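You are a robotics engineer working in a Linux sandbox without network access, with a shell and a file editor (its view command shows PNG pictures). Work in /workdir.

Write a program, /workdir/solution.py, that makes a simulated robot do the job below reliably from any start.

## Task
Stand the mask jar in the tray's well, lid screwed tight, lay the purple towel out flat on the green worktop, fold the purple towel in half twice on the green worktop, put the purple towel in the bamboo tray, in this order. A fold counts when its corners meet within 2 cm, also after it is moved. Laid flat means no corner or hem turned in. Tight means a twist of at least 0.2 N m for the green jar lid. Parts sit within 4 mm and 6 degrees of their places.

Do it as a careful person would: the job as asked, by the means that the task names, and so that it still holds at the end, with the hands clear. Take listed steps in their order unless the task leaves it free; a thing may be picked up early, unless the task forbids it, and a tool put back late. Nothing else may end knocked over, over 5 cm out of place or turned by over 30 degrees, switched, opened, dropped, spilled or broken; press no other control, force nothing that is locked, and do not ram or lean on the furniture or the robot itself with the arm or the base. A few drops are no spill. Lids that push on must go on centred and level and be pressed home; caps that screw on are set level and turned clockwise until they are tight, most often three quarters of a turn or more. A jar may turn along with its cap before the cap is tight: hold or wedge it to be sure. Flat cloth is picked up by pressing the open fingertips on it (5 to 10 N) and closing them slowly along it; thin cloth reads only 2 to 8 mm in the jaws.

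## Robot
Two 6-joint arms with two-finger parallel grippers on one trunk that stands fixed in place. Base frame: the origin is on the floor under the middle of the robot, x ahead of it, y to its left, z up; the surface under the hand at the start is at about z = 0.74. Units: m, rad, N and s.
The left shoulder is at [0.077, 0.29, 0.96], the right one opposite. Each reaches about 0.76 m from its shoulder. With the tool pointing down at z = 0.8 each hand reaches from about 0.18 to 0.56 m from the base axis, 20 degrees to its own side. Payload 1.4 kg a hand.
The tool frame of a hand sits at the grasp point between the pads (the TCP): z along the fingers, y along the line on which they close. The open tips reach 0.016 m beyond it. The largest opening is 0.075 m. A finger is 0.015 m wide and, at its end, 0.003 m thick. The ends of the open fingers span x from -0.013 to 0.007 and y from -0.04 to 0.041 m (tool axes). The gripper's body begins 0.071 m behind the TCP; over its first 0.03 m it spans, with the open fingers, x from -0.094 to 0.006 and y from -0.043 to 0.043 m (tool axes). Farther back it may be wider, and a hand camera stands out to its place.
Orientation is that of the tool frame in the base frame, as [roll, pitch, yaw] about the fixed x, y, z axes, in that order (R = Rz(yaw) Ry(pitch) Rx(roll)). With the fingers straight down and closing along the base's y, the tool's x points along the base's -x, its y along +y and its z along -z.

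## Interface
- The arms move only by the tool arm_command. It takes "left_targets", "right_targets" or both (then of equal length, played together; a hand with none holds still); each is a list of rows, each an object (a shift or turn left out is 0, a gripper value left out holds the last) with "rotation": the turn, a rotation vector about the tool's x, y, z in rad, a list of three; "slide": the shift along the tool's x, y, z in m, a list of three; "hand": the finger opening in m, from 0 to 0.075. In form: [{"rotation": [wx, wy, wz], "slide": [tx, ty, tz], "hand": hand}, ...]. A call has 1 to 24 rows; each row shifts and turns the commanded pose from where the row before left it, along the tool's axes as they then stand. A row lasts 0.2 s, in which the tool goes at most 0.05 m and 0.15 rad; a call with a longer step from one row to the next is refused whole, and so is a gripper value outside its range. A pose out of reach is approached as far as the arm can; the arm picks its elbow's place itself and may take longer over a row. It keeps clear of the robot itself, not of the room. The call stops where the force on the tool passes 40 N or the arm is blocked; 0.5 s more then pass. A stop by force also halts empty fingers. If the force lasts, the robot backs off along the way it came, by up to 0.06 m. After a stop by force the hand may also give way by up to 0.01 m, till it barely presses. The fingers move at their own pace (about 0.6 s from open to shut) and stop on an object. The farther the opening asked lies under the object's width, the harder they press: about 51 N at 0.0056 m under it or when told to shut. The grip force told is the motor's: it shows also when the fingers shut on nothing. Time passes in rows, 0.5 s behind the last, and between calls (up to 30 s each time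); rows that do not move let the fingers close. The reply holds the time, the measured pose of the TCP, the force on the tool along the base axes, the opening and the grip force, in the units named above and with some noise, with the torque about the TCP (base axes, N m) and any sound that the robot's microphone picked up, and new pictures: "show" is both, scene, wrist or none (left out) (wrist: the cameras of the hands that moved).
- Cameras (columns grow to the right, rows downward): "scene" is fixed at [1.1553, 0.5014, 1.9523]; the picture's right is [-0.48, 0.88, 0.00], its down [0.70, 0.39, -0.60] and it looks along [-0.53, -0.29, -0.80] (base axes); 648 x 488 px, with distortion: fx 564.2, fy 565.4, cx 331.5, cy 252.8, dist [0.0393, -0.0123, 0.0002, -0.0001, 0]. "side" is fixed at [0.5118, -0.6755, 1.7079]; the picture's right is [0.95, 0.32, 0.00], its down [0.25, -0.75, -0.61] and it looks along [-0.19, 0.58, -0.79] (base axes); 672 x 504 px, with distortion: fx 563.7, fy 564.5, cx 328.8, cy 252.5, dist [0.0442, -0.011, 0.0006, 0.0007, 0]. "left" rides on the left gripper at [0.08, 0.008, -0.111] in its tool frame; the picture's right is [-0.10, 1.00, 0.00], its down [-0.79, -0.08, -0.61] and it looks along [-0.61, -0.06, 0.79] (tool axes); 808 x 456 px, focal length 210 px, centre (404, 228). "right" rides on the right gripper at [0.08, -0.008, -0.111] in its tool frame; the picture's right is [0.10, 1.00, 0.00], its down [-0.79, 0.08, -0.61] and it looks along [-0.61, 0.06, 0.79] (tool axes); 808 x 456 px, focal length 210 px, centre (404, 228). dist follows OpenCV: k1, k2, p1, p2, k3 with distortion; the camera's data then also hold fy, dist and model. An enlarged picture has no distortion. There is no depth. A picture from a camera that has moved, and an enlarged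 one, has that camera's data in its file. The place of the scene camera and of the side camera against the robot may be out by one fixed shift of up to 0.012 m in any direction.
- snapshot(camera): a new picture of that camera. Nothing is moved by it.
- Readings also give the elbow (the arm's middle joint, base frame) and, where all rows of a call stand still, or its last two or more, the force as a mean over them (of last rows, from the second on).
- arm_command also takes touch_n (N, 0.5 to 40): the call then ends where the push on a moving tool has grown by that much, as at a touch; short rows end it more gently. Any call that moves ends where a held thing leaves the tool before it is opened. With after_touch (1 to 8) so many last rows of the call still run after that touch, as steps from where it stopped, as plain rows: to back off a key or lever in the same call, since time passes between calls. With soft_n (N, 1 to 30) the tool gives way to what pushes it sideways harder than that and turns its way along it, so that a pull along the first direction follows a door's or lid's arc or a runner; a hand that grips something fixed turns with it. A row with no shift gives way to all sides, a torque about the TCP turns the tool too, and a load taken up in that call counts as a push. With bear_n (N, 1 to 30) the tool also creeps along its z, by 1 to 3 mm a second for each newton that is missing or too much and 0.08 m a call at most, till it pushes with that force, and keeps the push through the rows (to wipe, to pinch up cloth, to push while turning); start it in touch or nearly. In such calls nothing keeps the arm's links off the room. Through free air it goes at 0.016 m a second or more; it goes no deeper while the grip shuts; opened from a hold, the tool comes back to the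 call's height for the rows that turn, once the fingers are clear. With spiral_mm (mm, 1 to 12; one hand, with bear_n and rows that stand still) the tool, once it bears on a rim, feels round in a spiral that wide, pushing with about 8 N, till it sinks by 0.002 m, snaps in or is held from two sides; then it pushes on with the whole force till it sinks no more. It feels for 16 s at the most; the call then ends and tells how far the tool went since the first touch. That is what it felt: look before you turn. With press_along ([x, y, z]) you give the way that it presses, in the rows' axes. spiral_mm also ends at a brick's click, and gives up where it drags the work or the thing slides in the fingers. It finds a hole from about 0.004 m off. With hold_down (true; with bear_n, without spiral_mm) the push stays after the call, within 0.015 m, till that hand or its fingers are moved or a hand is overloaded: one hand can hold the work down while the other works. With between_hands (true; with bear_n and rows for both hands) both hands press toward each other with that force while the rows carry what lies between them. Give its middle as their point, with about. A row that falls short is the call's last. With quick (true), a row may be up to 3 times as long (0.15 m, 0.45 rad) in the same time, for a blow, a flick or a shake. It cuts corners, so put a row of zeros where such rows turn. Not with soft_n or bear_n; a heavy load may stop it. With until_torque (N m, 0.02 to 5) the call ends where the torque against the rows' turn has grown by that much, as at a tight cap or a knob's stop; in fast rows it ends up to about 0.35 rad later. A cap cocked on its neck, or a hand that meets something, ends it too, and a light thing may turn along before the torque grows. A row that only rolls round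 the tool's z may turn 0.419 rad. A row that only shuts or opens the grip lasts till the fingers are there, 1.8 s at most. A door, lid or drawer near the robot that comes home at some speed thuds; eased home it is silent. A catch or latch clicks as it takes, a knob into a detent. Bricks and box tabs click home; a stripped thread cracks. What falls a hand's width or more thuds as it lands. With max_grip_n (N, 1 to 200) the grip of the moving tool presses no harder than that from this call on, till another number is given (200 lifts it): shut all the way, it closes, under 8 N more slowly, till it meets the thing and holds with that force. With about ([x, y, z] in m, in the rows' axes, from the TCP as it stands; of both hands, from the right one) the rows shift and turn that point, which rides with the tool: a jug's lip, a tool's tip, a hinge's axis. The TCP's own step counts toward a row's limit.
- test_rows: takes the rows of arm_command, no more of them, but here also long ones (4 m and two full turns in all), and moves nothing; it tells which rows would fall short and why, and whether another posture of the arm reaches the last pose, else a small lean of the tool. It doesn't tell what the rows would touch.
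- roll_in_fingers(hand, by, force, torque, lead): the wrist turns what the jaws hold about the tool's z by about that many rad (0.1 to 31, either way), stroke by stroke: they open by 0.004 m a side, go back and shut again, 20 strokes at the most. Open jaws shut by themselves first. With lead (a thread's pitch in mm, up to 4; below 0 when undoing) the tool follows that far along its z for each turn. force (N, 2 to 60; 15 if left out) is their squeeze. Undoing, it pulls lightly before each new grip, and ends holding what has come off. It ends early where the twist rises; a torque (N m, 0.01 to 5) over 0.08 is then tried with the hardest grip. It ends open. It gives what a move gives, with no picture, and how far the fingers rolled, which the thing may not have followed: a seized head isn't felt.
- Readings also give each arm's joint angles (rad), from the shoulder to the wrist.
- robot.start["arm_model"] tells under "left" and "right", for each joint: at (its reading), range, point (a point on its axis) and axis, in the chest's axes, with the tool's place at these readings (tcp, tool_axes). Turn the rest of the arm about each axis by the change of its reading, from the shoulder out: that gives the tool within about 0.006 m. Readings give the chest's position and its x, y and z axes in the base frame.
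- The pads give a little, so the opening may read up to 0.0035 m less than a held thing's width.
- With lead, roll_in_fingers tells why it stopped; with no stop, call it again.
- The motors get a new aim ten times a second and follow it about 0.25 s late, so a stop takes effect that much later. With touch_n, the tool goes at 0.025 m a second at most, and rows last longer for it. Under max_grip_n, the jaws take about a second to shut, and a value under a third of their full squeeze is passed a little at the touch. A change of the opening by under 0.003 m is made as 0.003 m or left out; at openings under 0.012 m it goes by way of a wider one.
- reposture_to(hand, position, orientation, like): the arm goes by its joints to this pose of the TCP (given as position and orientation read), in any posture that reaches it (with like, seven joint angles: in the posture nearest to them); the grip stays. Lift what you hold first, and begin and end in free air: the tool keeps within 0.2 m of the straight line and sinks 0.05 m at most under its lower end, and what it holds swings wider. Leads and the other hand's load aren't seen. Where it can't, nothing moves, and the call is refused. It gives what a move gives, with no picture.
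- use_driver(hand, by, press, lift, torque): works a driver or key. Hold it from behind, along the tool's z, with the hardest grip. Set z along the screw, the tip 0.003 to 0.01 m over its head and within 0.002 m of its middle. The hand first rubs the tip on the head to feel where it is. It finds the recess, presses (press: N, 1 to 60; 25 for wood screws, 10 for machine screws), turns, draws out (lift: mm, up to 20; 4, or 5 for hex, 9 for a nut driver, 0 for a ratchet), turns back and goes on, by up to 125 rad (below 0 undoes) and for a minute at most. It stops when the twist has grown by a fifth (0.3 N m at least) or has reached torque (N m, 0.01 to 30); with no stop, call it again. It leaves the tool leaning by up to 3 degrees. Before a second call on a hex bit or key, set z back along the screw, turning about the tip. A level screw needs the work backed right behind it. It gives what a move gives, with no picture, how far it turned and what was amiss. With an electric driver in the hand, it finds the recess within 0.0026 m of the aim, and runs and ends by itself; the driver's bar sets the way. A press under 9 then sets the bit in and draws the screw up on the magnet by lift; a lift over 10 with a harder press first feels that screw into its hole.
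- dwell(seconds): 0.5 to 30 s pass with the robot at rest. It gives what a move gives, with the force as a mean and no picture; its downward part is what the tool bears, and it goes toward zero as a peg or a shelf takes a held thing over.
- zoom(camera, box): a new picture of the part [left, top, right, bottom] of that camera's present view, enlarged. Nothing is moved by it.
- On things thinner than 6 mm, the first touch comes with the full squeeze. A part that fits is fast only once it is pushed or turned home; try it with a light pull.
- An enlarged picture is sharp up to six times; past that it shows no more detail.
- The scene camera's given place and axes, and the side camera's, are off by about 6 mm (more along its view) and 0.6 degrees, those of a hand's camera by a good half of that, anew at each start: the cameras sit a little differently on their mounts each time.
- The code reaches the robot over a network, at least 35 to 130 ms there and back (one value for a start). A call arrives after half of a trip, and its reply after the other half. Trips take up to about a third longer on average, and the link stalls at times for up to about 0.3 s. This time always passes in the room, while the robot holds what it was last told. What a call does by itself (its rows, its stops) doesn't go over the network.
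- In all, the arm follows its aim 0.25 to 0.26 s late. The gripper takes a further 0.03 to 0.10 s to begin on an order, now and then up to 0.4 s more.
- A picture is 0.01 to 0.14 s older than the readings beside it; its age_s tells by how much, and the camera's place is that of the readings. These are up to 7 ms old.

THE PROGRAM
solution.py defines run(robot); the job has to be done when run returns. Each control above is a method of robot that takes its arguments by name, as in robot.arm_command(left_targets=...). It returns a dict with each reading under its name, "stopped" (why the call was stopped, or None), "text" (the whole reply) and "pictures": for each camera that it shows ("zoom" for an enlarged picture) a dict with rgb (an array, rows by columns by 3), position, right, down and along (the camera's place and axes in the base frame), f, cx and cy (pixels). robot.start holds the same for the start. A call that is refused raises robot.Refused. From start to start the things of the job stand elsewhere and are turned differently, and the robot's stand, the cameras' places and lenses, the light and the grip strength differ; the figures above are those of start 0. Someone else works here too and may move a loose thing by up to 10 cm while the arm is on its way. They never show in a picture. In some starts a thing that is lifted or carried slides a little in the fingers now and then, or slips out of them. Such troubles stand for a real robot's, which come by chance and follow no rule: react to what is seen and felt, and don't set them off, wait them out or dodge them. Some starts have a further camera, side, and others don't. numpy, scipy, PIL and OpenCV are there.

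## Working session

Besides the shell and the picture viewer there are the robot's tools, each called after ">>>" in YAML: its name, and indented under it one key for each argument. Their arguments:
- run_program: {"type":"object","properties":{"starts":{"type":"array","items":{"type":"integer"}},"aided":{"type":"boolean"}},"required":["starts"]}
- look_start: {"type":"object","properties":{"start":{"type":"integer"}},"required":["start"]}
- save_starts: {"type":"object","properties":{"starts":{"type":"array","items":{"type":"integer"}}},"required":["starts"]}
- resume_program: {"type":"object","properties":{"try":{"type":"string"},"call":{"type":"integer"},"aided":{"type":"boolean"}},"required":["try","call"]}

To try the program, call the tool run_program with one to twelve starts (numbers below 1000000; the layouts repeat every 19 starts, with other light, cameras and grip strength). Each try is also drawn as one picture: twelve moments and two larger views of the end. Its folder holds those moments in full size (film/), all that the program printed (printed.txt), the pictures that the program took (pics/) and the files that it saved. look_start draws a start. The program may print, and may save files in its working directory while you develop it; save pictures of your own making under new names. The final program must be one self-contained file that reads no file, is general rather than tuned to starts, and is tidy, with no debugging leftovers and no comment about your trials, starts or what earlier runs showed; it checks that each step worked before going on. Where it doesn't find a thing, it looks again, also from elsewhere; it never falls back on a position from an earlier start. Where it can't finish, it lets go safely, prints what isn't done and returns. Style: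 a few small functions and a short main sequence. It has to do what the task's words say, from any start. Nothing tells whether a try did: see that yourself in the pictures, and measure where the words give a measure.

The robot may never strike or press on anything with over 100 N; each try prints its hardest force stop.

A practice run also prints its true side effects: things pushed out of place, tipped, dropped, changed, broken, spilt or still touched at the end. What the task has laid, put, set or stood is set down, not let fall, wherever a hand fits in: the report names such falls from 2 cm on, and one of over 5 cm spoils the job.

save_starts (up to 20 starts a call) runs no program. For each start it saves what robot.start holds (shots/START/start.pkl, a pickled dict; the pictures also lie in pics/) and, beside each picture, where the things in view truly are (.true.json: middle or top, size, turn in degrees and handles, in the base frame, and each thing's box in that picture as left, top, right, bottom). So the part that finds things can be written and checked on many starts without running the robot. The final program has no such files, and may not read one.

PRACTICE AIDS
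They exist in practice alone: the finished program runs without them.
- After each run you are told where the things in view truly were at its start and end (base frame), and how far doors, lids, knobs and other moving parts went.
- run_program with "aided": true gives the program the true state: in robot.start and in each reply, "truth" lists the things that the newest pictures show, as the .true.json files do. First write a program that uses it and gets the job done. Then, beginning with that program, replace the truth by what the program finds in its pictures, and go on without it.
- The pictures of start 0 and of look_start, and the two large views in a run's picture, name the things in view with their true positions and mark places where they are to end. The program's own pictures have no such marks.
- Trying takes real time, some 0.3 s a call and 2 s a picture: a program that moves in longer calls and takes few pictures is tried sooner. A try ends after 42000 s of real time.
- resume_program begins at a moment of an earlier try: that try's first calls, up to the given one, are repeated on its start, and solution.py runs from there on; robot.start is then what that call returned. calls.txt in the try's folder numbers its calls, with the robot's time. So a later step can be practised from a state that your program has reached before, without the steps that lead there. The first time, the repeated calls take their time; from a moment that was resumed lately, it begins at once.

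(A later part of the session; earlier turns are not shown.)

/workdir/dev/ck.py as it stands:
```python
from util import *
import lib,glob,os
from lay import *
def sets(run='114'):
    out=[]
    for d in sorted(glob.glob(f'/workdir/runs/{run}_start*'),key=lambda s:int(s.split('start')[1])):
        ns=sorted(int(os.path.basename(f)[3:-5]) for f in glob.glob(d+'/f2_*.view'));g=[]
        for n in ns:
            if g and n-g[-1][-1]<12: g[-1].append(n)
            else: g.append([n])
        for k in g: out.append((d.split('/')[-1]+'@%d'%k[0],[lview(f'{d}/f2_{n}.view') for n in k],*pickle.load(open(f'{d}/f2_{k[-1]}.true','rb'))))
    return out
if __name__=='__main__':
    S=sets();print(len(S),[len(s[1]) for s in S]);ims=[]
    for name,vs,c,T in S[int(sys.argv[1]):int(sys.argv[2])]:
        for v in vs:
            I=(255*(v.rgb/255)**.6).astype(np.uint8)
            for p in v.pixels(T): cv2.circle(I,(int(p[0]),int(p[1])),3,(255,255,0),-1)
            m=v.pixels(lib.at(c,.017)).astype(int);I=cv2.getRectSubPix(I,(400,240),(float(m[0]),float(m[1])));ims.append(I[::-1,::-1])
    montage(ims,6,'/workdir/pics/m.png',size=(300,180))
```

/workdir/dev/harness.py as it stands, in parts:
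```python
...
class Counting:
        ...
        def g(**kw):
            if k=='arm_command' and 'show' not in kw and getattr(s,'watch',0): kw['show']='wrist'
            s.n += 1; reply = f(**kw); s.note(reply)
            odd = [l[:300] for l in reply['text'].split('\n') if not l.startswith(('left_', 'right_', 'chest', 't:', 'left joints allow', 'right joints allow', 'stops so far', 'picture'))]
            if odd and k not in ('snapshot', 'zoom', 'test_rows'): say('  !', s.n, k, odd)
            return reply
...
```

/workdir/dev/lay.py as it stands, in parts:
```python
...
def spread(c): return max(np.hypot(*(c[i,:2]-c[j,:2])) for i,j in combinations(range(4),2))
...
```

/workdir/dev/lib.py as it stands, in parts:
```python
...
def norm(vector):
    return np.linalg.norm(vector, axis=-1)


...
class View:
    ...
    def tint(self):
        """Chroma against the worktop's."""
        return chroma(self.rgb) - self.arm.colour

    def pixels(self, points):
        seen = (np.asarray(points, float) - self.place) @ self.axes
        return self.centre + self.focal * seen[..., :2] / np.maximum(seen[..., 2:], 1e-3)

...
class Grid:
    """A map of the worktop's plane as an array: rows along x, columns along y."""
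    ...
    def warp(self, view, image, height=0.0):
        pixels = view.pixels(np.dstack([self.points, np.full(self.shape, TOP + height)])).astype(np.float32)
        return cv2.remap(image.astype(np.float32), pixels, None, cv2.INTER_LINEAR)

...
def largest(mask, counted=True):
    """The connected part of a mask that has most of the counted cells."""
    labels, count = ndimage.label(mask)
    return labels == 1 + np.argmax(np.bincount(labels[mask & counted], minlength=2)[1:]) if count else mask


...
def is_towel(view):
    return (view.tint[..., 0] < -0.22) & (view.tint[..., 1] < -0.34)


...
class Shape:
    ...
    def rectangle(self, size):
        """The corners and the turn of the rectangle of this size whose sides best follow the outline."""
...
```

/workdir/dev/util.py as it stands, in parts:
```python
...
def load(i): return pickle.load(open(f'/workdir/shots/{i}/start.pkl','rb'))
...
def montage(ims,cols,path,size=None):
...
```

```bash
cd /workdir/runs && for d in 119_start*; do if grep -q "approached" $d/dev.txt; then echo "== $d"; grep -n -B2 -A1 "approached" $d/dev.txt | cut -c1-170 | sed 's/hand out of reach, approached as far as the arm can//' | head -34; fi; done | head -120
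```

```text
== 119_start200
115-338 edge 0.28 -0.72 -1.00 -0.07617
116-338 grip [308.6 178.7] -0.02668
117:  ! 341 arm_command ["right : row 20 (row 20: the arm would meet the robot's body; short by 0.004 m and 0.0 rad)"]
118:  ! 346 arm_command ["right : row 1 (row 1: the arm would meet the robot's body; short by 0.012 m and 0.0 rad)"]
119:  ! 351 arm_command ["right : row 1 (row 1: the arm would meet the robot's body; short by 0.012 m and 0.0 rad)"]
120-351 FAILED a hand was stopped over the towel
--
210-570 shape 0.099 [[291 259 3] [485 127 3] [376 91 46] [540 -8 6]] open 0.37 top 64
211-570 grip [500.8  -1.9] 1.11
212:  ! 572 arm_command ['right : row 7 (row 7: the arm would meet the other arm; short by 0.01 m and 0.07 rad)']
213:  ! 576 arm_command ['right : row 2 (row 2: the arm would meet the other arm; short by 0.017 m and 0.105 rad)']
214:  ! 580 arm_command ['right : row 1 (row 1: the arm would meet the other arm; short by 0.017 m and 0.105 rad)']
215-580 FAILED a hand was stopped on its way
== 119_start203
187-498 grip [371.8  39.8] 0.47
188-501 pinch r [374 45 22] [0.0 0.04 0.46] Fz 9.3 gap 8.0
189:  ! 502 arm_command ["right : row 1 (row 1: the arm can't take that pose from this posture; short by 0.0 m and 0.05
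190-507 pinch r [372 45 21] [0.01 0.03 0.47] Fz 7.3 gap 3.6
--
197-529 grip [337.3  50. ] -0.97
198-532 pinch r [350 65 22] [0.05 0.06 -0.98] Fz 8.6 gap 7.0
199:  ! 533 arm_command ["right : row 1 (row 1: the arm can't take that pose from this posture; short by 0.0 m and 0.08
200-538 pinch r [350 65 21] [0.04 0.06 -0.97] Fz 7.3 gap 0.0
201:  ! 539 arm_command ["right : row 1 (row 1: the arm can't take that pose from this posture; short by 0.0 m and 0.07
202-544 pinch r [345 63 18] [0.03 0.05 -0.98] Fz 7.2 gap 2.8
== 119_start204
44-164 shape 0.003 [[371 -6 4] [504 -220 21] [620 -111 3] [379 -7 28]] open 0.36 top 65
45-164 grip [561.7 -67.2] 0.15
46:  ! 167 arm_command ['left : row 6 (row 6: the arm would meet the other arm; short by 0.006 m and 0.0 rad)']
47:  ! 171 arm_command ['left : row 1 (row 1: the arm would meet the other arm; short by 0.006 m and 0.0 rad)']
48:  ! 176 arm_command ['left : row 6 (row 6: the arm would meet the other arm; short by 0.006 m and 0.0 rad)']
49-176 FAILED a hand was stopped over the towel
50:  ! 181 arm_command ['right : row 1 (row 1: the arm would meet the other arm; short by 0.009 m and 0.0 rad)']
51:  ! 185 arm_command ['right : row 2 (row 2: the arm would meet the other arm; short by 0.016 m and 0.035 rad)']
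52-185 FAILED a hand was stopped on its way
--
59-216 shape 0.004 [[365 -17 4] [499 -242 4] [595 -145 3] [408 46 14]] open 0.45 top 45
60-216 grip [606.6 -82.5] -1.00
61:  ! 218 arm_command ['right : row 5 (row 5: the arm would meet the other arm; short by 0.011 m and 0.0 rad)']
62:  ! 222 arm_command ['right : row 3 (row 3: the arm would meet the other arm; short by 0.009 m and 0.0 rad)']
63:  ! 226 arm_command ['right : row 3 (row 3: the arm would meet the other arm; short by 0.01 m and 0.0 rad)']
64-226 FAILED a hand was stopped on its way
65:  ! 227 arm_command ['left : row 1 (row 1: the arm would meet the other arm; short by 0.032 m and 0.035 rad)']
66-239 shape 0.580 [[291 -35 6] [534 -167 3] [602 -23 6] [387 138 14]] open 0.57 top 46
== 119_start205
69-249 shape 0.059 [[448 91 42] [654 -43 4] [602 151 3] [463 135 13]] open 0.46 top 49
70-249 grip [611.5 -31.3] -0.09954
71:  ! 255 arm_command ['right : row 5 (row 5: the arm would meet the other arm; short by 0.014 m and 0.017 rad)']
72-261 pinch r [631 -15 23] [0.82 0.19 0.15] Fz 7.2 gap 5.8
== 119_start210
223-618 pinch r [447 66 18] [-0.05 0.32 1.83] Fz 10.2 gap 0.0
224-618 FAILED the fingers missed the towel
225:  ! 620 arm_command ["right : row 1 (row 1: the arm can't take that pose from this posture; short by 0.0 m and 0.08
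226-629 shape 0.229 [[573 218 17] [330 188 10] [450 252 3] [428 200 28]] open 0.24 top 51
--
228-629 grip [413.6  99.8] 0.58
229-632 pinch r [421 114 23] [0.3 0.23 0.57] Fz 9.6 gap 10.9
230:  ! 633 arm_command ["right : row 1 (row 1: the arm can't take that pose from this posture; short by 0.0 m and 0.08
231-638 pinch r [421 113 24] [0.29 0.22 0.58] Fz 9.7 gap 4.2
== 119_start211
215-572 grip [344.4  91.9] -0.33
216-575 pinch r [345 101 26] [0.01 0.05 -0.32] Fz 9.6 gap 14.6
217:  ! 576 arm_command ["right : row 1 (row 1: the arm can't take that pose from this posture; short by 0.0 m and 0.05
218-581 pinch r [347 99 25] [0.0 0.04 -0.33] Fz 9.7 gap 8.4
```

```bash
cd /workdir/dev && cat lay.py | head -40; cat > ck3.py <<'E'
from ck import *
from lib import *
np.set_printoptions(linewidth=200,precision=1,suppress=True)
S=sets('114')+sets('119')
pickle.dump([(n,[(v.rgb,v.tint,v.place,v.axes,v.focal,v.centre) for v in vs],c,T) for n,vs,c,T in S if len(vs)==3],open('/tmp/ck.pkl','wb'))
print(len(S),[len(s[1]) for s in S],S[0][1][0].rgb.shape)
E
python3 ck3.py; grep -h " four " ../runs/119_start*/dev.txt
```

```text
import sys,glob,re,numpy as np,ast
from itertools import combinations
def spread(c): return max(np.hypot(*(c[i,:2]-c[j,:2])) for i,j in combinations(range(4),2))
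def parse(run):
    out=[]
    for d in sorted(glob.glob(f'/workdir/runs/{run}_start*'),key=lambda s:int(s.split('start')[1])):
        cur=None
        for l in open(d+'/dev.txt'):
            if 'PARAMS' in l: cur=dict(d=d.split('/')[-1],P=ast.literal_eval(l[l.index('{'):]),n=int(l.split()[0]),cr=[],cr2=[]);out.append(cur)
            if cur is None: continue
            m=re.search(r'^(\d+) LAY (\w+) (.*)',l)
            if m: cur[m[2]]=np.array(ast.literal_eval(m[3]),float);cur['n'+m[2]]=int(m[1])
            if ' creases ' in l: cur['creases']=l.split('creases')[1].strip()
            if ' creases2 ' in l: cur['creases2']=l.split('creases2')[1].split()[0]
            if ' beyond' in l: cur['beyond']=l.split('beyond')[1].split()[0]
            if 'CYCLE FAILED' in l: cur['fail']=l.strip()[13:]
            if l.startswith('size'): cur['size']=l[5:].strip()
    return out
if __name__=='__main__':
  for c in parse(sys.argv[1]):
    s=f"{c['d'][9:]:>3}@{c['n']:<3} "
    f=lambda v:'(%3d,%3d)'%tuple(v[:2])
    if 'F1' in c: p=c['F1'];s+=f"L{f(p[1]-p[0])} R{f(p[2]-p[3])} "
    if 'F2' in c: p=c['F2'];s+=f"| s{f(p[1]-p[0])} t{f(p[2]-p[0])} u{f(p[3]-p[0])} "
    s+=' '.join(f"{k}={spread(c[k]):.0f}" for k in('F2','SH','IN','SQ','SQ2') if k in c)
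    print(s,c.get('fail',''))
52 [3, 3, 3, 3, 3, 3, 3, 3, 3, 3, 3, 3, 3, 3, 3, 3, 3, 3, 3, 3, 3, 3, 3, 3, 3, 3, 3, 3, 3, 3, 3, 3, 3, 3, 3, 3, 3, 3, 3, 3, 3, 3, 3, 3, 3, 3, 3, 3, 3, 3, 3, 3] (456, 808, 3)
283 four [1, 8, 14, 22] [[6.0, -9.0], [-0.0, -0.0], [0.0, 0.0], [-0.0, 1.0]]
478 four [3, 11, 16, 24] [[1.0, 0.0], [-0.0, -1.0], [0.0, -0.0], [-0.0, 0.0]]
796 four [4, 8, 15, 22] [[0.0, 1.0], [-0.0, -0.0], [1.0, -0.0], [-0.0, 0.0]]
487 four [3, 11, 19, 30] [[0.0, -1.0], [-0.0, 0.0], [0.0, -0.0], [-1.0, 2.0]]
688 four [2, 10, 16, 26] [[1.0, -1.0], [-0.0, -0.0], [0.0, 0.0], [-0.0, 1.0]]
374 four [1, 10, 15, 24] [[1.0, -1.0], [0.0, -0.0], [-0.0, 0.0], [-0.0, 1.0]]
553 four [2, 9, 18, 23] [[1.0, 0.0], [-0.0, -0.0], [-0.0, -0.0], [0.0, 0.0]]
789 four [2, 9, 15, 24] [[0.0, -0.0], [-0.0, -0.0], [-0.0, 0.0], [0.0, 0.0]]
440 four [5, 10, 16, 26] [[0.0, -1.0], [0.0, -0.0], [-0.0, 0.0], [-1.0, 0.0]]
691 four [2, 12, 18, 25] [[-1.0, -2.0], [5.0, 13.0], [-8.0, 1.0], [1.0, -1.0]]
372 four [1, 5, 13, 22] [[8.0, -12.0], [-10.0, 2.0], [0.0, -2.0], [-0.0, 19.0]]
754 four [1, 11, 16, 23] [[4.0, -16.0], [0.0, -0.0], [-0.0, 0.0], [-1.0, 0.0]]
541 four [3, 9, 17, 23] [[0.0, -0.0], [0.0, 0.0], [-0.0, -0.0], [-0.0, 0.0]]
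894 four [3, 8, 11, 20] [[19.0, -22.0], [9.0, -3.0], [-11.0, 3.0], [-9.0, 3.0]]
286 four [3, 7, 17, 27] [[0.0, -0.0], [0.0, -0.0], [-0.0, 0.0], [-1.0, 1.0]]
468 four [1, 6, 9, 21] [[34.0, -31.0], [13.0, -5.0], [-15.0, 6.0], [-13.0, 5.0]]
688 four [3, 11, 17, 24] [[1.0, -0.0], [0.0, 0.0], [-0.0, -0.0], [-1.0, 0.0]]
397 four [5, 11, 17, 27] [[0.0, -0.0], [-0.0, 0.0], [-0.0, -0.0], [0.0, 0.0]]
573 four [1, 8, 19, 25] [[20.0, -28.0], [0.0, -0.0], [-0.0, 0.0], [-0.0, 0.0]]
320 four [2, 10, 15, 22] [[0.0, -1.0], [1.0, -0.0], [-0.0, 0.0], [-0.0, 1.0]]
490 four [2, 8, 12, 22] [[0.0, -0.0], [0.0, -0.0], [-0.0, 0.0], [-1.0, 1.0]]
762 four [5, 9, 19, 26] [[0.0, 0.0], [0.0, -0.0], [-0.0, -0.0], [-1.0, 0.0]]
303 four [1, 12, 15, 23] [[7.0, -8.0], [-3.0, 6.0], [-0.0, -0.0], [0.0, 0.0]]
676 four [4, 10, 13, 18] [[-0.0, 0.0], [0.0, -0.0], [1.0, -5.0], [-0.0, 12.0]]
384 four [5, 12, 15, 26] [[-0.0, 0.0], [-1.0, -0.0], [9.0, -5.0], [0.0, 0.0]]
541 four [3, 9, 14, 24] [[0.0, 0.0], [0.0, -0.0], [-0.0, -0.0], [-1.0, 1.0]]
902 four [4, 9, 14, 31] [[-0.0, 0.0], [0.0, -0.0], [0.0, -0.0], [-0.0, 1.0]]
345 four [1, 6, 16, 25] [[4.0, -13.0], [-11.0, 0.0], [5.0, -0.0], [-4.0, 17.0]]
514 four [5, 12, 19, 28] [[-0.0, 0.0], [0.0, -0.0], [1.0, -0.0], [-0.0, 1.0]]
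756 four [5, 12, 15, 25] [[-1.0, 0.0], [1.0, -2.0], [6.0, -0.0], [-1.0, 0.0]]
```

```bash
cd /workdir/dev && cat > ck4.py <<'E'
from ck import *
from lib import *
S=sets('119');ims=[]
for name,vs,c,T in S:
    if int(name.split('@')[1])+2 in (283,372,754,894,468,573,303,345):
        for v in vs:
            I=(255*(v.rgb/255)**.6).astype(np.uint8);m=largest(ndimage.median_filter(v.tint[...,1]<-.27,5))
            I[m&~ndimage.binary_erosion(m)]=255
            for p in v.pixels(T): cv2.circle(I,(int(p[0]),int(p[1])),3,(255,255,0),-1)
            ims.append(I[::-1,::-1])
montage(ims,6,'/workdir/pics/m.png',size=(320,180))
E
python3 ck4.py
```

```text
(no output)
```

View /workdir/pics/m.png

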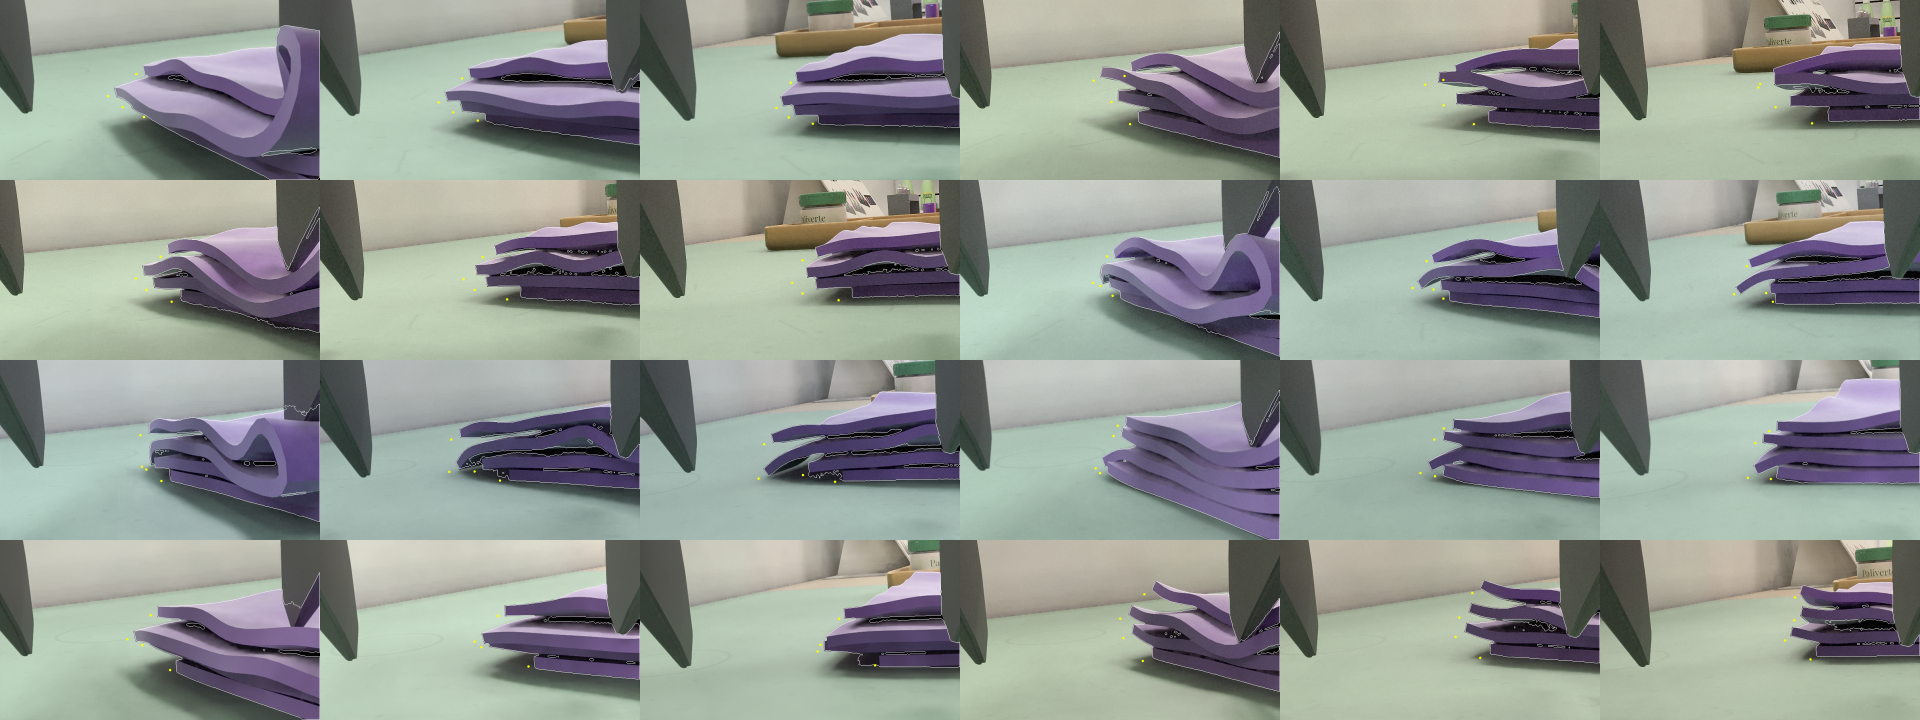

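```bash
cd /workdir/dev && cat > ck5.py <<'E'
from ck import *
from lib import *
S=sets('114')+sets('119');out=[]
for name,vs,c,T in S:
    R={}
    for key,f in dict(a=lambda v:v.tint[...,1]<-.27,b=lambda v:v.tint[...,1]<-.33,c=lambda v:v.tint.sum(-1)<-.5,d=lambda v:is_towel(v)).items():
        masks=[largest(ndimage.median_filter(f(v),5)) for v in vs]
        grid,tips=Grid(c-0.04,c+0.04,0.0005),np.full((46,2),np.nan)
        for level in range(45):
            solid=grid.points[np.min([grid.warp(v,m,(level-3)/1000) for v,m in zip(vs,masks)],axis=0)>0.5]
            if len(solid): tips[level]=solid[solid.sum(1)>solid.sum(1).max()-0.0014].mean(0)
        R[key]=tips
    out.append((name,R,T))
pickle.dump(out,open('/tmp/tips.pkl','wb'))
E
time python3 ck5.py
cat > ck6.py <<'E'
import pickle,numpy as np,cv2
from util import montage
D=pickle.load(open('/tmp/tips.pkl','rb'));ims=[]
for name,R,T in D[22:]:
    I=np.full((230,300,3),255,np.uint8);t=R['a'];c=T[:,:2].mean(0)
    for k,(w,col) in enumerate((([.707,.707],(255,0,0)),([.707,-.707],(0,0,255)))):
        for l,p in enumerate(t):
            if p[0]==p[0]: cv2.circle(I,(int(75+150*k+(p-c)@w*2000),225-5*l),2,col,-1)
        for p in T: cv2.circle(I,(int(75+150*k+(p[:2]-c)@w*2000),int(225-5*((p[2]-.74)*1e3+3))),4,(0,160,0),1)
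    cv2.line(I,(0,210),(300,210),(0,0,0),1);cv2.rectangle(I,(0,0),(299,229),(0,0,0));cv2.putText(I,name[9:],(3,12),0,.4,(0,0,0));ims.append(I)
montage(ims,6,'/workdir/pics/m.png',size=(300,230))
E
python3 ck6.py
```

```text
real	0m30.518s
user	0m30.438s
sys	0m0.272s
```

View /workdir/pics/m.png

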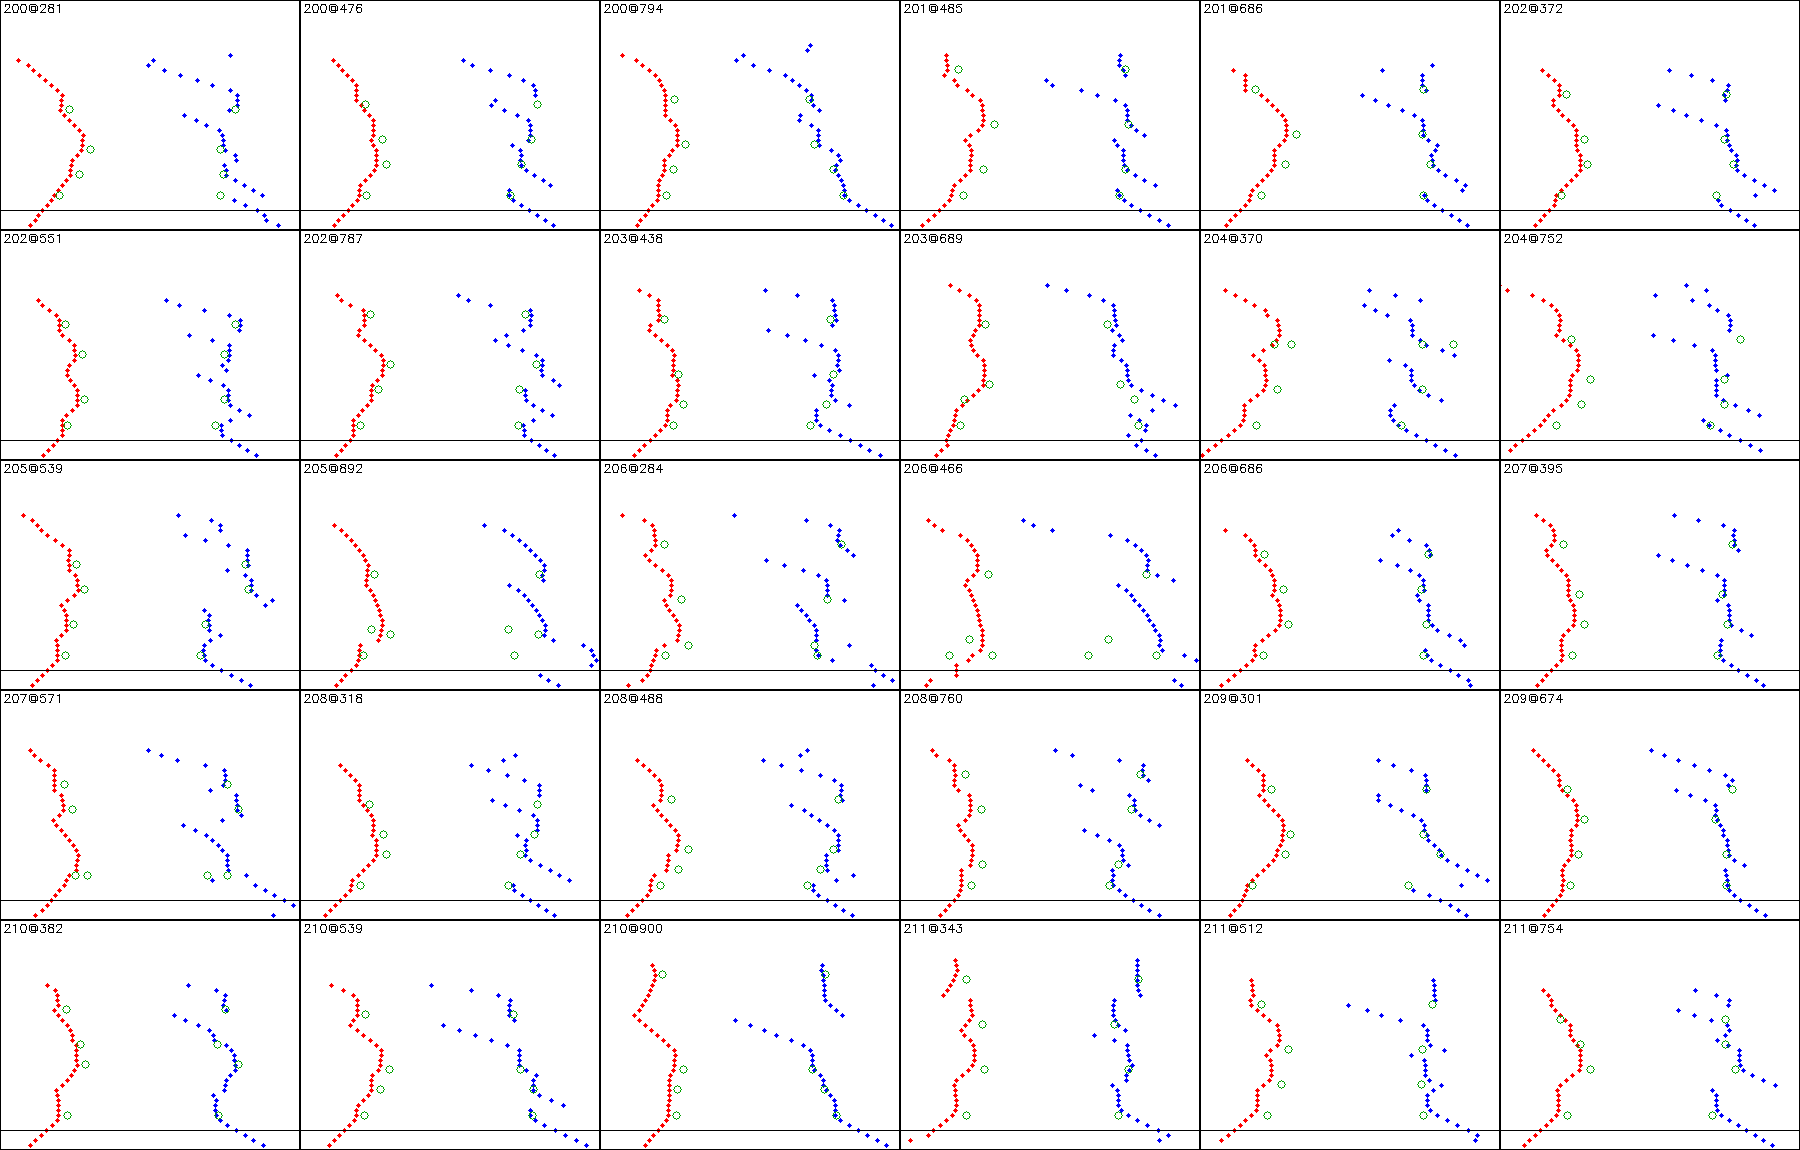

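```bash
cd /workdir/dev && cat > ck7.py <<'E'
import pickle,numpy as np,sys
from scipy.spatial.distance import pdist
from numpy.linalg import norm
np.set_printoptions(linewidth=220,precision=1,suppress=True)
D=pickle.load(open('/tmp/tips.pkl','rb'))
def pts(t,thr,n,lo):
    t=t[3:];st=norm(np.diff(t,axis=0),axis=1);fl=np.convolve(st,np.ones(n))[(n-2)//2:][:len(t)]
    low=t[1:7];b=low[np.nanargmin(low@[1,-1])]
    return np.r_[[b],t[lo:][fl[lo:]<thr]]
TS=np.array([pdist(T[:,:2]).max() for _,_,T in D])*1e3;TY=np.array([np.ptp(T[:,1]) for _,_,T in D])*1e3
for key in 'abcd':
  for n,thr in((2,.0008),(2,.0012),(2,.0016),(2,.002),(2,.0025),(3,.002),(3,.003),(3,.004)):
    P=[pts(R[key],thr,n,4) for _,R,_ in D]
    s=np.array([pdist(p).max() if len(p)>1 else 0 for p in P])*1e3;y=np.array([np.ptp(p[:,1]) for p in P])*1e3
    print(key,n,thr,'under>2',(s-TS<-2).sum(),'over>2',(s-TS>2).sum(),'y',(y-TY<-2).sum(),(y-TY>2).sum(),'false acc',((s<18.5)&(TS>20)).sum(),'false rej',((s>18.5)&(TS<17.5)).sum())
    if (key,n,thr)==('a',2,.0016): o=np.argsort(TS);print(np.round(np.array([TS,s,TY,y])[:,o]).astype(int))
E
python3 ck7.py; python3 lay.py 119
```

```text
a 2 0.0008 under>2 23 over>2 1 y 29 1 false acc 10 false rej 1
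a 2 0.0012 under>2 22 over>2 2 y 20 1 false acc 8 false rej 2
a 2 0.0016 under>2 20 over>2 3 y 18 1 false acc 7 false rej 2
[[11 11 11 12 12 13 13 13 13 13 14 14 14 14 15 15 15 16 16 16 16 16 17 17 17 17 17 17 18 18 18 18 18 19 20 21 21 22 22 23 23 25 26 26 28 28 30 31 33 39 40 48]
 [13 10 10 11  9 12 13 14 14 13 14 14 14 14 11 11 16 17 13 13 15 16 25 19 16 13 18 16  7 17 14 18 19 19 18 20 13 22 20 17 19 13 26 26 24 20 10 30 30  1  7 22]
 [ 8  9 11 10 12 12  9  8 10 13 13 13 14 13 13  5  7 13 12 12 14  7 10 13 12 14  6 17 10 18  4 12 12  9 20 15  8 15 17 13  8 18 13 16 20 17 17 19 14 13  9 43]
 [ 9  9 10  9  9 11  8  3 10  5 13 13 14 12  5  4  4 15 10  5 13  0 24 13 11  4  6 16  5 16  3 12 10  8 16 14  8 16 11 14  9  5 13 15 15  5  8 18 15  0  3 10]]
a 2 0.002 under>2 17 over>2 4 y 14 2 false acc 7 false rej 2
a 2 0.0025 under>2 16 over>2 4 y 13 2 false acc 7 false rej 2
a 3 0.002 under>2 32 over>2 2 y 34 0 false acc 10 false rej 1
a 3 0.003 under>2 23 over>2 3 y 23 1 false acc 7 false rej 2
a 3 0.004 under>2 19 over>2 4 y 20 3 false acc 7 false rej 2
b 2 0.0008 under>2 27 over>2 2 y 32 2 false acc 10 false rej 1
b 2 0.0012 under>2 24 over>2 2 y 24 2 false acc 9 false rej 1
b 2 0.0016 under>2 22 over>2 2 y 21 2 false acc 8 false rej 2
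b 2 0.002 under>2 20 over>2 3 y 19 2 false acc 7 false rej 2
b 2 0.0025 under>2 19 over>2 5 y 15 3 false acc 7 false rej 3
b 3 0.002 under>2 36 over>2 1 y 36 1 false acc 11 false rej 0
b 3 0.003 under>2 24 over>2 3 y 25 2 false acc 7 false rej 2
b 3 0.004 under>2 21 over>2 4 y 20 2 false acc 7 false rej 2
c 2 0.0008 under>2 27 over>2 1 y 27 2 false acc 10 false rej 0
c 2 0.0012 under>2 23 over>2 2 y 20 2 false acc 9 false rej 1
c 2 0.0016 under>2 20 over>2 2 y 17 2 false acc 8 false rej 1
c 2 0.002 under>2 19 over>2 4 y 16 2 false acc 7 false rej 2
c 2 0.0025 under>2 18 over>2 4 y 13 2 false acc 7 false rej 2
c 3 0.002 under>2 36 over>2 1 y 33 1 false acc 11 false rej 0
c 3 0.003 under>2 23 over>2 3 y 22 2 false acc 8 false rej 2
c 3 0.004 under>2 20 over>2 4 y 19 2 false acc 7 false rej 2
d 2 0.0008 under>2 32 over>2 2 y 34 2 false acc 11 false rej 1
d 2 0.0012 under>2 27 over>2 3 y 26 2 false acc 9 false rej 2
d 2 0.0016 under>2 26 over>2 3 y 25 2 false acc 7 false rej 2
d 2 0.002 under>2 24 over>2 3 y 22 2 false acc 7 false rej 2
d 2 0.0025 under>2 20 over>2 4 y 18 2 false acc 7 false rej 2
d 3 0.002 under>2 37 over>2 2 y 36 1 false acc 13 false rej 1
d 3 0.003 under>2 29 over>2 3 y 31 2 false acc 8 false rej 2
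d 3 0.004 under>2 22 over>2 4 y 23 2 false acc 7 false rej 2
200@137 L(  9,  6) R( 15, 14) | s(  8,  6) t( 11, 11) u(  9, -2) F2=16 
200@313 L( 11,  3) R(  6,  9) | s( 11,  3) t( 13, -2) u(  9,-10) F2=13 SH=14 IN=21 SQ=17 SQ2=16 
200@524 L( -1,  5) R( 13, 15) | s( -1,  6) t( -3, 17) u( -9, 15) F2=17 SH=19 IN=20 SQ=19 SQ2=19 
201@157 L( 10,  5) R( 18, 15) | s(  9,  5) t( 14,  8) u(  0, -4) F2=18 the towel was lost on the way
201@502 L(  8,  5) R(  5, 15) | s( 11,  6) t( 13, 13) u( -2, -2) F2=21 SH=21 IN=25 SQ=23 SQ2=22 
202@202 L( 14,  3) R( 13, 12) | s( 15,  3) t( 11,  5) u(  5, -2) F2=15 
202@398 L(  7,  3) R( 11, 12) | s(  9,  3) t(  8,  2) u(  6, -8) F2=11 SH=10 IN=13 SQ=12 SQ2=13 
202@599 L(  3,  4) R( 13, 15) | s(  7,  6) t( 17,  4) u(  6,  1) F2=17 SH=17 IN=14 SQ=14 SQ2=14 
203@146 L( 21,  2) R( 18, 11)  the towel isn't where it was seen
203@243 L( 10, -2) R(  7, 14) | s(  9, -2) t( 10, -6) u(  4,-10) F2=12 SH=12 IN=7 SQ=8 SQ2=11 
203@486 L( -1,  2) R( 10, 18) | s(  0,  3) t(  4, 17) u( -2, 20) F2=20 SH=20 IN=19 SQ=16 SQ2=17 
204@154 L( 14, -1) R(  8, 10) | s( 15,  0) t( 20,  5) u( 25,-12) F2=28 the towel was lost on the way
204@393 L(  7,  6) R(  8, 10)  the fingers missed the towel
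204@503 L( 14,  5) R( 11,  9) | s( 15,  4) t( 18,  7) u( 16, -5) F2=19 SH=19 IN=16 SQ=16 SQ2=17 
205@198 L(  0,  7) R(  8, 14)  the fingers missed the towel
205@427 L(  3,  2) R(  9, 15) | s(  5,  1) t( 24,-10) u( 20,-12) F2=26 SH=26 IN=38 SQ=32 SQ2=25 
205@587 L(  1,  5) R(  8, 15) | s(  1,  5) t( 18,  1) u( 13, -5) F2=18 SH=18 IN=22 SQ=22 SQ2=20 
206@142 L(  7,  6) R( 14, 13) | s(  7,  9) t(  9,  2) u(  8, -9) F2=18 
206@316 L( 15, -2) R( 11, 15) | s( 14,  0) t( 39, -9) u( 34, -7) F2=40 SH=42 IN=43 SQ=37 SQ2=20 
206@514 L(  9,  9) R(  8, 10) | s( 10,  8) t(  6,  8) u(  2, -1) F2=13 SH=13 IN=14 SQ=14 SQ2=14 
207@252 L(  7,  2) R(  2,  5) | s(  8,  1) t(  4,  1) u(  2, -8) F2=11 
207@427 L( 11, -3) R( 10, 14) | s( 11, -2) t( 10,-11) u(  3,-11) F2=15 SH=15 IN=9 SQ=10 SQ2=16 
208@173 L( 12,  4) R(  8,  8) | s( 13,  5) t( 17, -1) u( 13, -7) F2=17 
208@346 L( 11,  1) R(  7, 10) | s( 11,  2) t( 19,  1) u( 15, -7) F2=19 SH=19 IN=25 SQ=16 SQ2=14 
208@536 L(  6,  1) R(  6,  9) | s(  7,  1) t( 11, -4) u(  9,-13) F2=16 SH=15 IN=17 SQ=16 SQ2=16 
209@136 L( 18, -2) R( 14, 14) | s( 23,  0) t( 19,  8) u( 13,  0) F2=23 the towel was lost on the way
209@331 L(  9,  5) R( 10, 14)  the towel's ends were not seen together
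209@478 L(  3,  2) R(  7,  8) | s(  3,  3) t(  1,  9) u(  1, -3) F2=12 SH=11 IN=16 SQ=16 SQ2=15 
210@233 L( 10, -1) R(  8, 11) | s( 13, -1) t(  4,  5) u(  2, -3) F2=13 
210@408 L(  6,  5) R( 16, 14) | s(  6,  5) t(  5, 13) u( -6,  7) F2=14 SH=14 IN=18 SQ=17 SQ2=17 
210@587 L( -5,  2) R(  9, 21) | s( -4,  5) t( -6, 11) u( -9, -1) F2=13 SH=13 IN=25 SQ=16 SQ2=19 
211@154 L(  9,  3) R( 10, 13) | s( 11,  3) t(  5,  7) u(  7, -7) F2=14 
211@375 L(  3,  6) R(  9, 11) | s(  5,  6) t(  8,  8) u(  1, -5) F2=15 SH=13 IN=14 SQ=16 SQ2=18 
211@560 L( 11,  0) R( 11, 13) | s( 16,  0) t(  9,  0) u(  2, -7) F2=16 SH=16 IN=23 SQ=22 SQ2=22 
```

```bash
cd /workdir/dev && cat > ck7.py <<'E'
import pickle,numpy as np,sys
from scipy.spatial.distance import pdist
from numpy.linalg import norm
from itertools import combinations
np.set_printoptions(linewidth=220,precision=1,suppress=True)
D=pickle.load(open('/tmp/tips.pkl','rb'))
L4=np.array([[a,b,c,d] for a in range(1,6) for b in range(a+4,13) for c in range(b+3,30) for d in range(c+5,40)])
L3=np.array([[b,c,d] for b in range(7,13) for c in range(b+3,30) for d in range(c+5,40)])
def pts(t,mode):
    t=t[3:];fl=np.convolve(np.fmin(norm(np.diff(t,axis=0),axis=1),.003),[1,1])
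    if mode==0: return t[L4[fl[L4].sum(1).argmin()]]
    lv=list(L3[fl[L3].sum(1).argmin()])
    if mode==1: return t[[1+np.nanargmin(t[1:7]@[1,-1])]+lv]
    if mode==2: return t[[1+np.nanargmin(t[1:6,0])]+lv]
    if mode==3: return t[[2+np.nanargmin(t[2:6,0])]+lv]
TS=np.array([pdist(T[:,:2]).max() for _,_,T in D])*1e3;TY=np.array([np.ptp(T[:,1]) for _,_,T in D])*1e3
for key in 'abcd':
  for mode in range(4):
    P=[pts(R[key],mode) for _,R,_ in D]
    s=np.nan_to_num([pdist(p).max() for p in P],nan=.099)*1e3;y=np.nan_to_num([np.ptp(p[:,1]) for p in P],nan=.099)*1e3
    print(key,mode,'under>2',(s-TS<-2).sum(),'over>2',(s-TS>2).sum(),'y',(y-TY<-2).sum(),(y-TY>2).sum(),'false acc',((s<18.5)&(TS>20)).sum(),'false rej',((s>18.5)&(TS<17.5)).sum())
    if key=='a' and mode in(0,2): o=np.argsort(TS);print(np.round(np.array([TS,s,TY,y])[:,o]).astype(int))
E
python3 ck7.py
```

```text
a 0 under>2 11 over>2 9 y 7 13 false acc 2 false rej 4
[[11 11 11 12 12 13 13 13 13 13 14 14 14 14 15 15 15 16 16 16 16 16 17 17 17 17 17 17 18 18 18 18 18 19 20 21 21 22 22 23 23 25 26 26 28 28 30 31 33 39 40 48]
 [11 10 10 11  9 12 12 13 14 13 14 14 23 14 15 13 15 21 26 14 15 17 32 17 16 13 17 17 29 16 14 26 19 19 21 20 20 22 20 27 20 13 26 26 25 26 22 30 58 16 32 51]
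 [ 8  9 11 10 12 12  9  8 10 13 13 13 14 13 13  5  7 13 12 12 14  7 10 13 12 14  6 17 10 18  4 12 12  9 20 15  8 15 17 13  8 18 13 16 20 17 17 19 14 13  9 43]
 [ 8  9 10  9  9 11  9  3 10 12 13 13 23 12 13  4  6 20 25 11 13  7 30 13 11  4  6 16 27 16  4 23 10  8 21 14  7 16 14 25 16  9 13 15 17 20 21 18 23  9 29 50]]
a 1 under>2 15 over>2 5 y 13 4 false acc 5 false rej 2
a 2 under>2 14 over>2 5 y 11 5 false acc 5 false rej 1
[[11 11 11 12 12 13 13 13 13 13 14 14 14 14 15 15 15 16 16 16 16 16 17 17 17 17 17 17 18 18 18 18 18 19 20 21 21 22 22 23 23 25 26 26 28 28 30 31 33 39 40 48]
 [11 10 10 11  9 12 13 14 14 13 14 14 10 14 15 13 16 17 13 14 15 16 30 18 16 13 18 17 25 16 14 18 19 19 18 20 20 22 20 27 20 13 26 26 24 20 18 30 58 16  7 51]
 [ 8  9 11 10 12 12  9  8 10 13 13 13 14 13 13  5  7 13 12 12 14  7 10 13 12 14  6 17 10 18  4 12 12  9 20 15  8 15 17 13  8 18 13 16 20 17 17 19 14 13  9 43]
 [ 8  9 10  9  9 11  9  4 10 12 13 13  7 12 13  4  6 15 10 11 13  7 29 13 11  4  6 16 23 16  4 12 10  8 16 14  7 16 15 25  9  9 13 15 15  6 17 18 23  9  3 50]]
a 3 under>2 15 over>2 5 y 11 5 false acc 6 false rej 1
b 0 under>2 14 over>2 8 y 11 11 false acc 3 false rej 3
b 1 under>2 16 over>2 4 y 14 4 false acc 6 false rej 2
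b 2 under>2 14 over>2 5 y 13 5 false acc 6 false rej 1
b 3 under>2 15 over>2 5 y 13 5 false acc 6 false rej 1
c 0 under>2 15 over>2 6 y 11 11 false acc 5 false rej 3
c 1 under>2 17 over>2 4 y 16 4 false acc 7 false rej 1
c 2 under>2 18 over>2 3 y 15 4 false acc 7 false rej 1
c 3 under>2 19 over>2 3 y 15 4 false acc 7 false rej 1
d 0 under>2 9 over>2 14 y 9 15 false acc 1 false rej 4
d 1 under>2 15 over>2 9 y 15 7 false acc 4 false rej 3
d 2 under>2 15 over>2 8 y 15 7 false acc 4 false rej 2
d 3 under>2 16 over>2 7 y 15 7 false acc 5 false rej 2
```

```bash
cd /workdir/dev && cat > ck4.py <<'E'
from ck import *
from lib import *
S=sets('114')+sets('119');ims=[]
for name,vs,c,T in S:
    if round(spread(T)*1e3) in (25,39,30):
        print(name,np.round((T-T[0])*1e3).tolist(),np.round((T[0,:2]-c)*1e3))
        for v in vs:
            I=(255*(v.rgb/255)**.6).astype(np.uint8);m=largest(ndimage.median_filter(v.tint[...,1]<-.27,5))
            I[m&~ndimage.binary_erosion(m)]=255
            for p in v.pixels(T): cv2.circle(I,(int(p[0]),int(p[1])),3,(255,255,0),-1)
            ims.append(I[::-1,::-1])
montage(ims,3,'/workdir/pics/m.png',size=(480,270))
E
python3 ck4.py
```

```text
114_start8@272 [[0.0, 0.0, 0.0], [-5.0, 5.0, 7.0], [7.0, 1.0, 24.0], [-14.0, -13.0, 18.0]] [3. 2.]
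114_start22@617 [[0.0, 0.0, 0.0], [-7.0, -2.0, 5.0], [16.0, -3.0, -1.0], [30.0, -13.0, 3.0]] [-10.   5.]
114_start24@284 [[0.0, 0.0, 0.0], [20.0, 2.0, 3.0], [27.0, -5.0, 9.0], [26.0, -15.0, 15.0]] [-17.   4.]
```

View /workdir/pics/m.png

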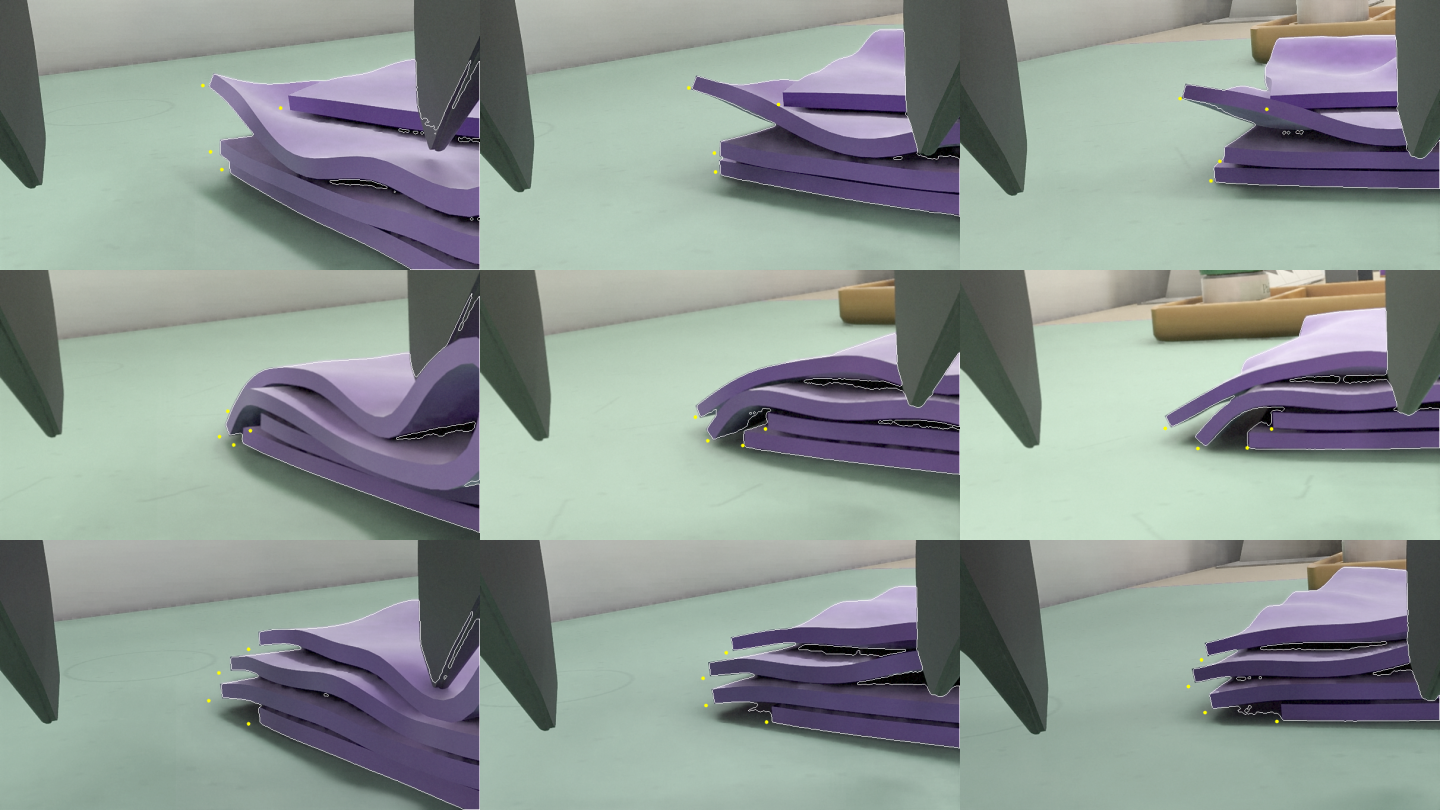

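```bash
cd /workdir/dev && cat > ck7.py <<'E'
import pickle,numpy as np,sys
from scipy.spatial.distance import pdist
from numpy.linalg import norm
np.set_printoptions(linewidth=220,precision=1,suppress=True)
D=pickle.load(open('/tmp/tips.pkl','rb'))
TS=np.array([pdist(T[:,:2]).max() for _,_,T in D])*1e3;TY=np.array([np.ptp(T[:,1]) for _,_,T in D])*1e3
for g in((4,3,5),(4,4,5),(4,5,6)):
  L4=np.array([[a,b,c,d] for a in range(1,6) for b in range(a+g[0],13) for c in range(b+g[1],30) for d in range(c+g[2],40)])
  s=[];f=[];top=[]
  for _,R,_ in D:
    t=R['a'][3:];fl=np.convolve(np.fmin(norm(np.diff(t,axis=0),axis=1),.003),[1,1]);lv=L4[fl[L4].sum(1).argmin()]
    s.append(pdist(t[lv]).max()*1e3);f.append(fl[lv[1:]].sum()*1e4);top.append(lv[3])
  o=np.argsort(TS);print(g);print(np.round(np.array([TS,s,f,top])[:,o]).astype(int))
E
python3 ck7.py
```

```text
(4, 3, 5)
[[ 11  11  11  12  12  13  13  13  13  13  14  14  14  14  15  15  15  16  16  16  16  16  17  17  17  17  17  17  18  18  18  18  18  19  20  21  21  22  22  23  23  25  26  26  28  28  30  31  33  39  40  48]
 [ 11  10  10  11   9  12  12  13  14  13  14  14  23  14  15  13  15  21  26  14  15  17  32  17  16  13  17  17  29  16  14  26  19  19  21  20  20  22  20  27  20  13  26  26  25  26  22  30  58  16  32  51]
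 [ 12  10  13  18  38  34  34  67  23  26   3   8  21  13  30  33  26  24  18  33  19  84  52  57   8  27  20  35  56  22  44  12  19  17  56  13  48  25  52  75  57  47  15  48  44  29  51  23  71 102  48  48]
 [ 20  27  23  26  18  31  24  26  29  24  26  24  25  28  23  32  24  22  25  31  26  25  24  21  22  17  24  22  20  27  23  23  30  22  25  26  23  23  26  23  23  28  23  20  23  22  21  20  28  17  21  36]]
(4, 4, 5)
[[ 11  11  11  12  12  13  13  13  13  13  14  14  14  14  15  15  15  16  16  16  16  16  17  17  17  17  17  17  18  18  18  18  18  19  20  21  21  22  22  23  23  25  26  26  28  28  30  31  33  39  40  48]
 [ 11  10  10  11  11  12  12  13  14  13  14  14  23  14  15  13  15  21  26  14  15  17  33  17  16  13  17  17  30  16  14  26  19  19  21  20  20  22  20  27  20  13  26  28  25  26  22  30  58  21  32  51]
 [ 12  10  13  18  60  34  34  70  23  26   3   8  21  13  30  33  26  24  18  33  19  38  62  57   8  26  20  35  59  22  44  12  19  17  56  13  48  25  52  75  57  47  15  73  44  29  51  23  71 108  50  52]
 [ 20  27  23  26  23  31  24  26  29  24  26  24  25  28  23  32  24  22  25  31  26  25  24  21  22  17  24  22  20  27  23  23  30  22  25  26  23  23  26  23  23  28  23  20  23  22  21  20  28  20  21  36]]
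(4, 5, 6)
[[ 11  11  11  12  12  13  13  13  13  13  14  14  14  14  15  15  15  16  16  16  16  16  17  17  17  17  17  17  18  18  18  18  18  19  20  21  21  22  22  23  23  25  26  26  28  28  30  31  33  39  40  48]
 [ 11  10  10  11  12  12  12  13  14  13  14  14  23  14  15  13  15  21  26  14  15  17  34  17  16  13  17  17  34  16  13  26  19  19  21  20  20  22  20  27  20  13  26  26  25  26  22  30  58  21  32  51]
 [ 12  10  15  18  60  34  34  70  23  26   3   8  21  13  32  33  26  24  18  33  19  38  74  57   8  19  20  35  72  22  45  12  19  22  56  13  48  25  52  75  57  47  15  31  44  29  51  23  71 110  52  60]
 [ 20  27  23  26  24  31  24  26  29  24  26  24  25  28  23  32  24  22  25  31  26  25  24  21  22  17  24  22  20  27  23  23  30  22  25  26  23  23  26  23  23  28  23  20  23  22  21  20  28  20  21  36]]
```

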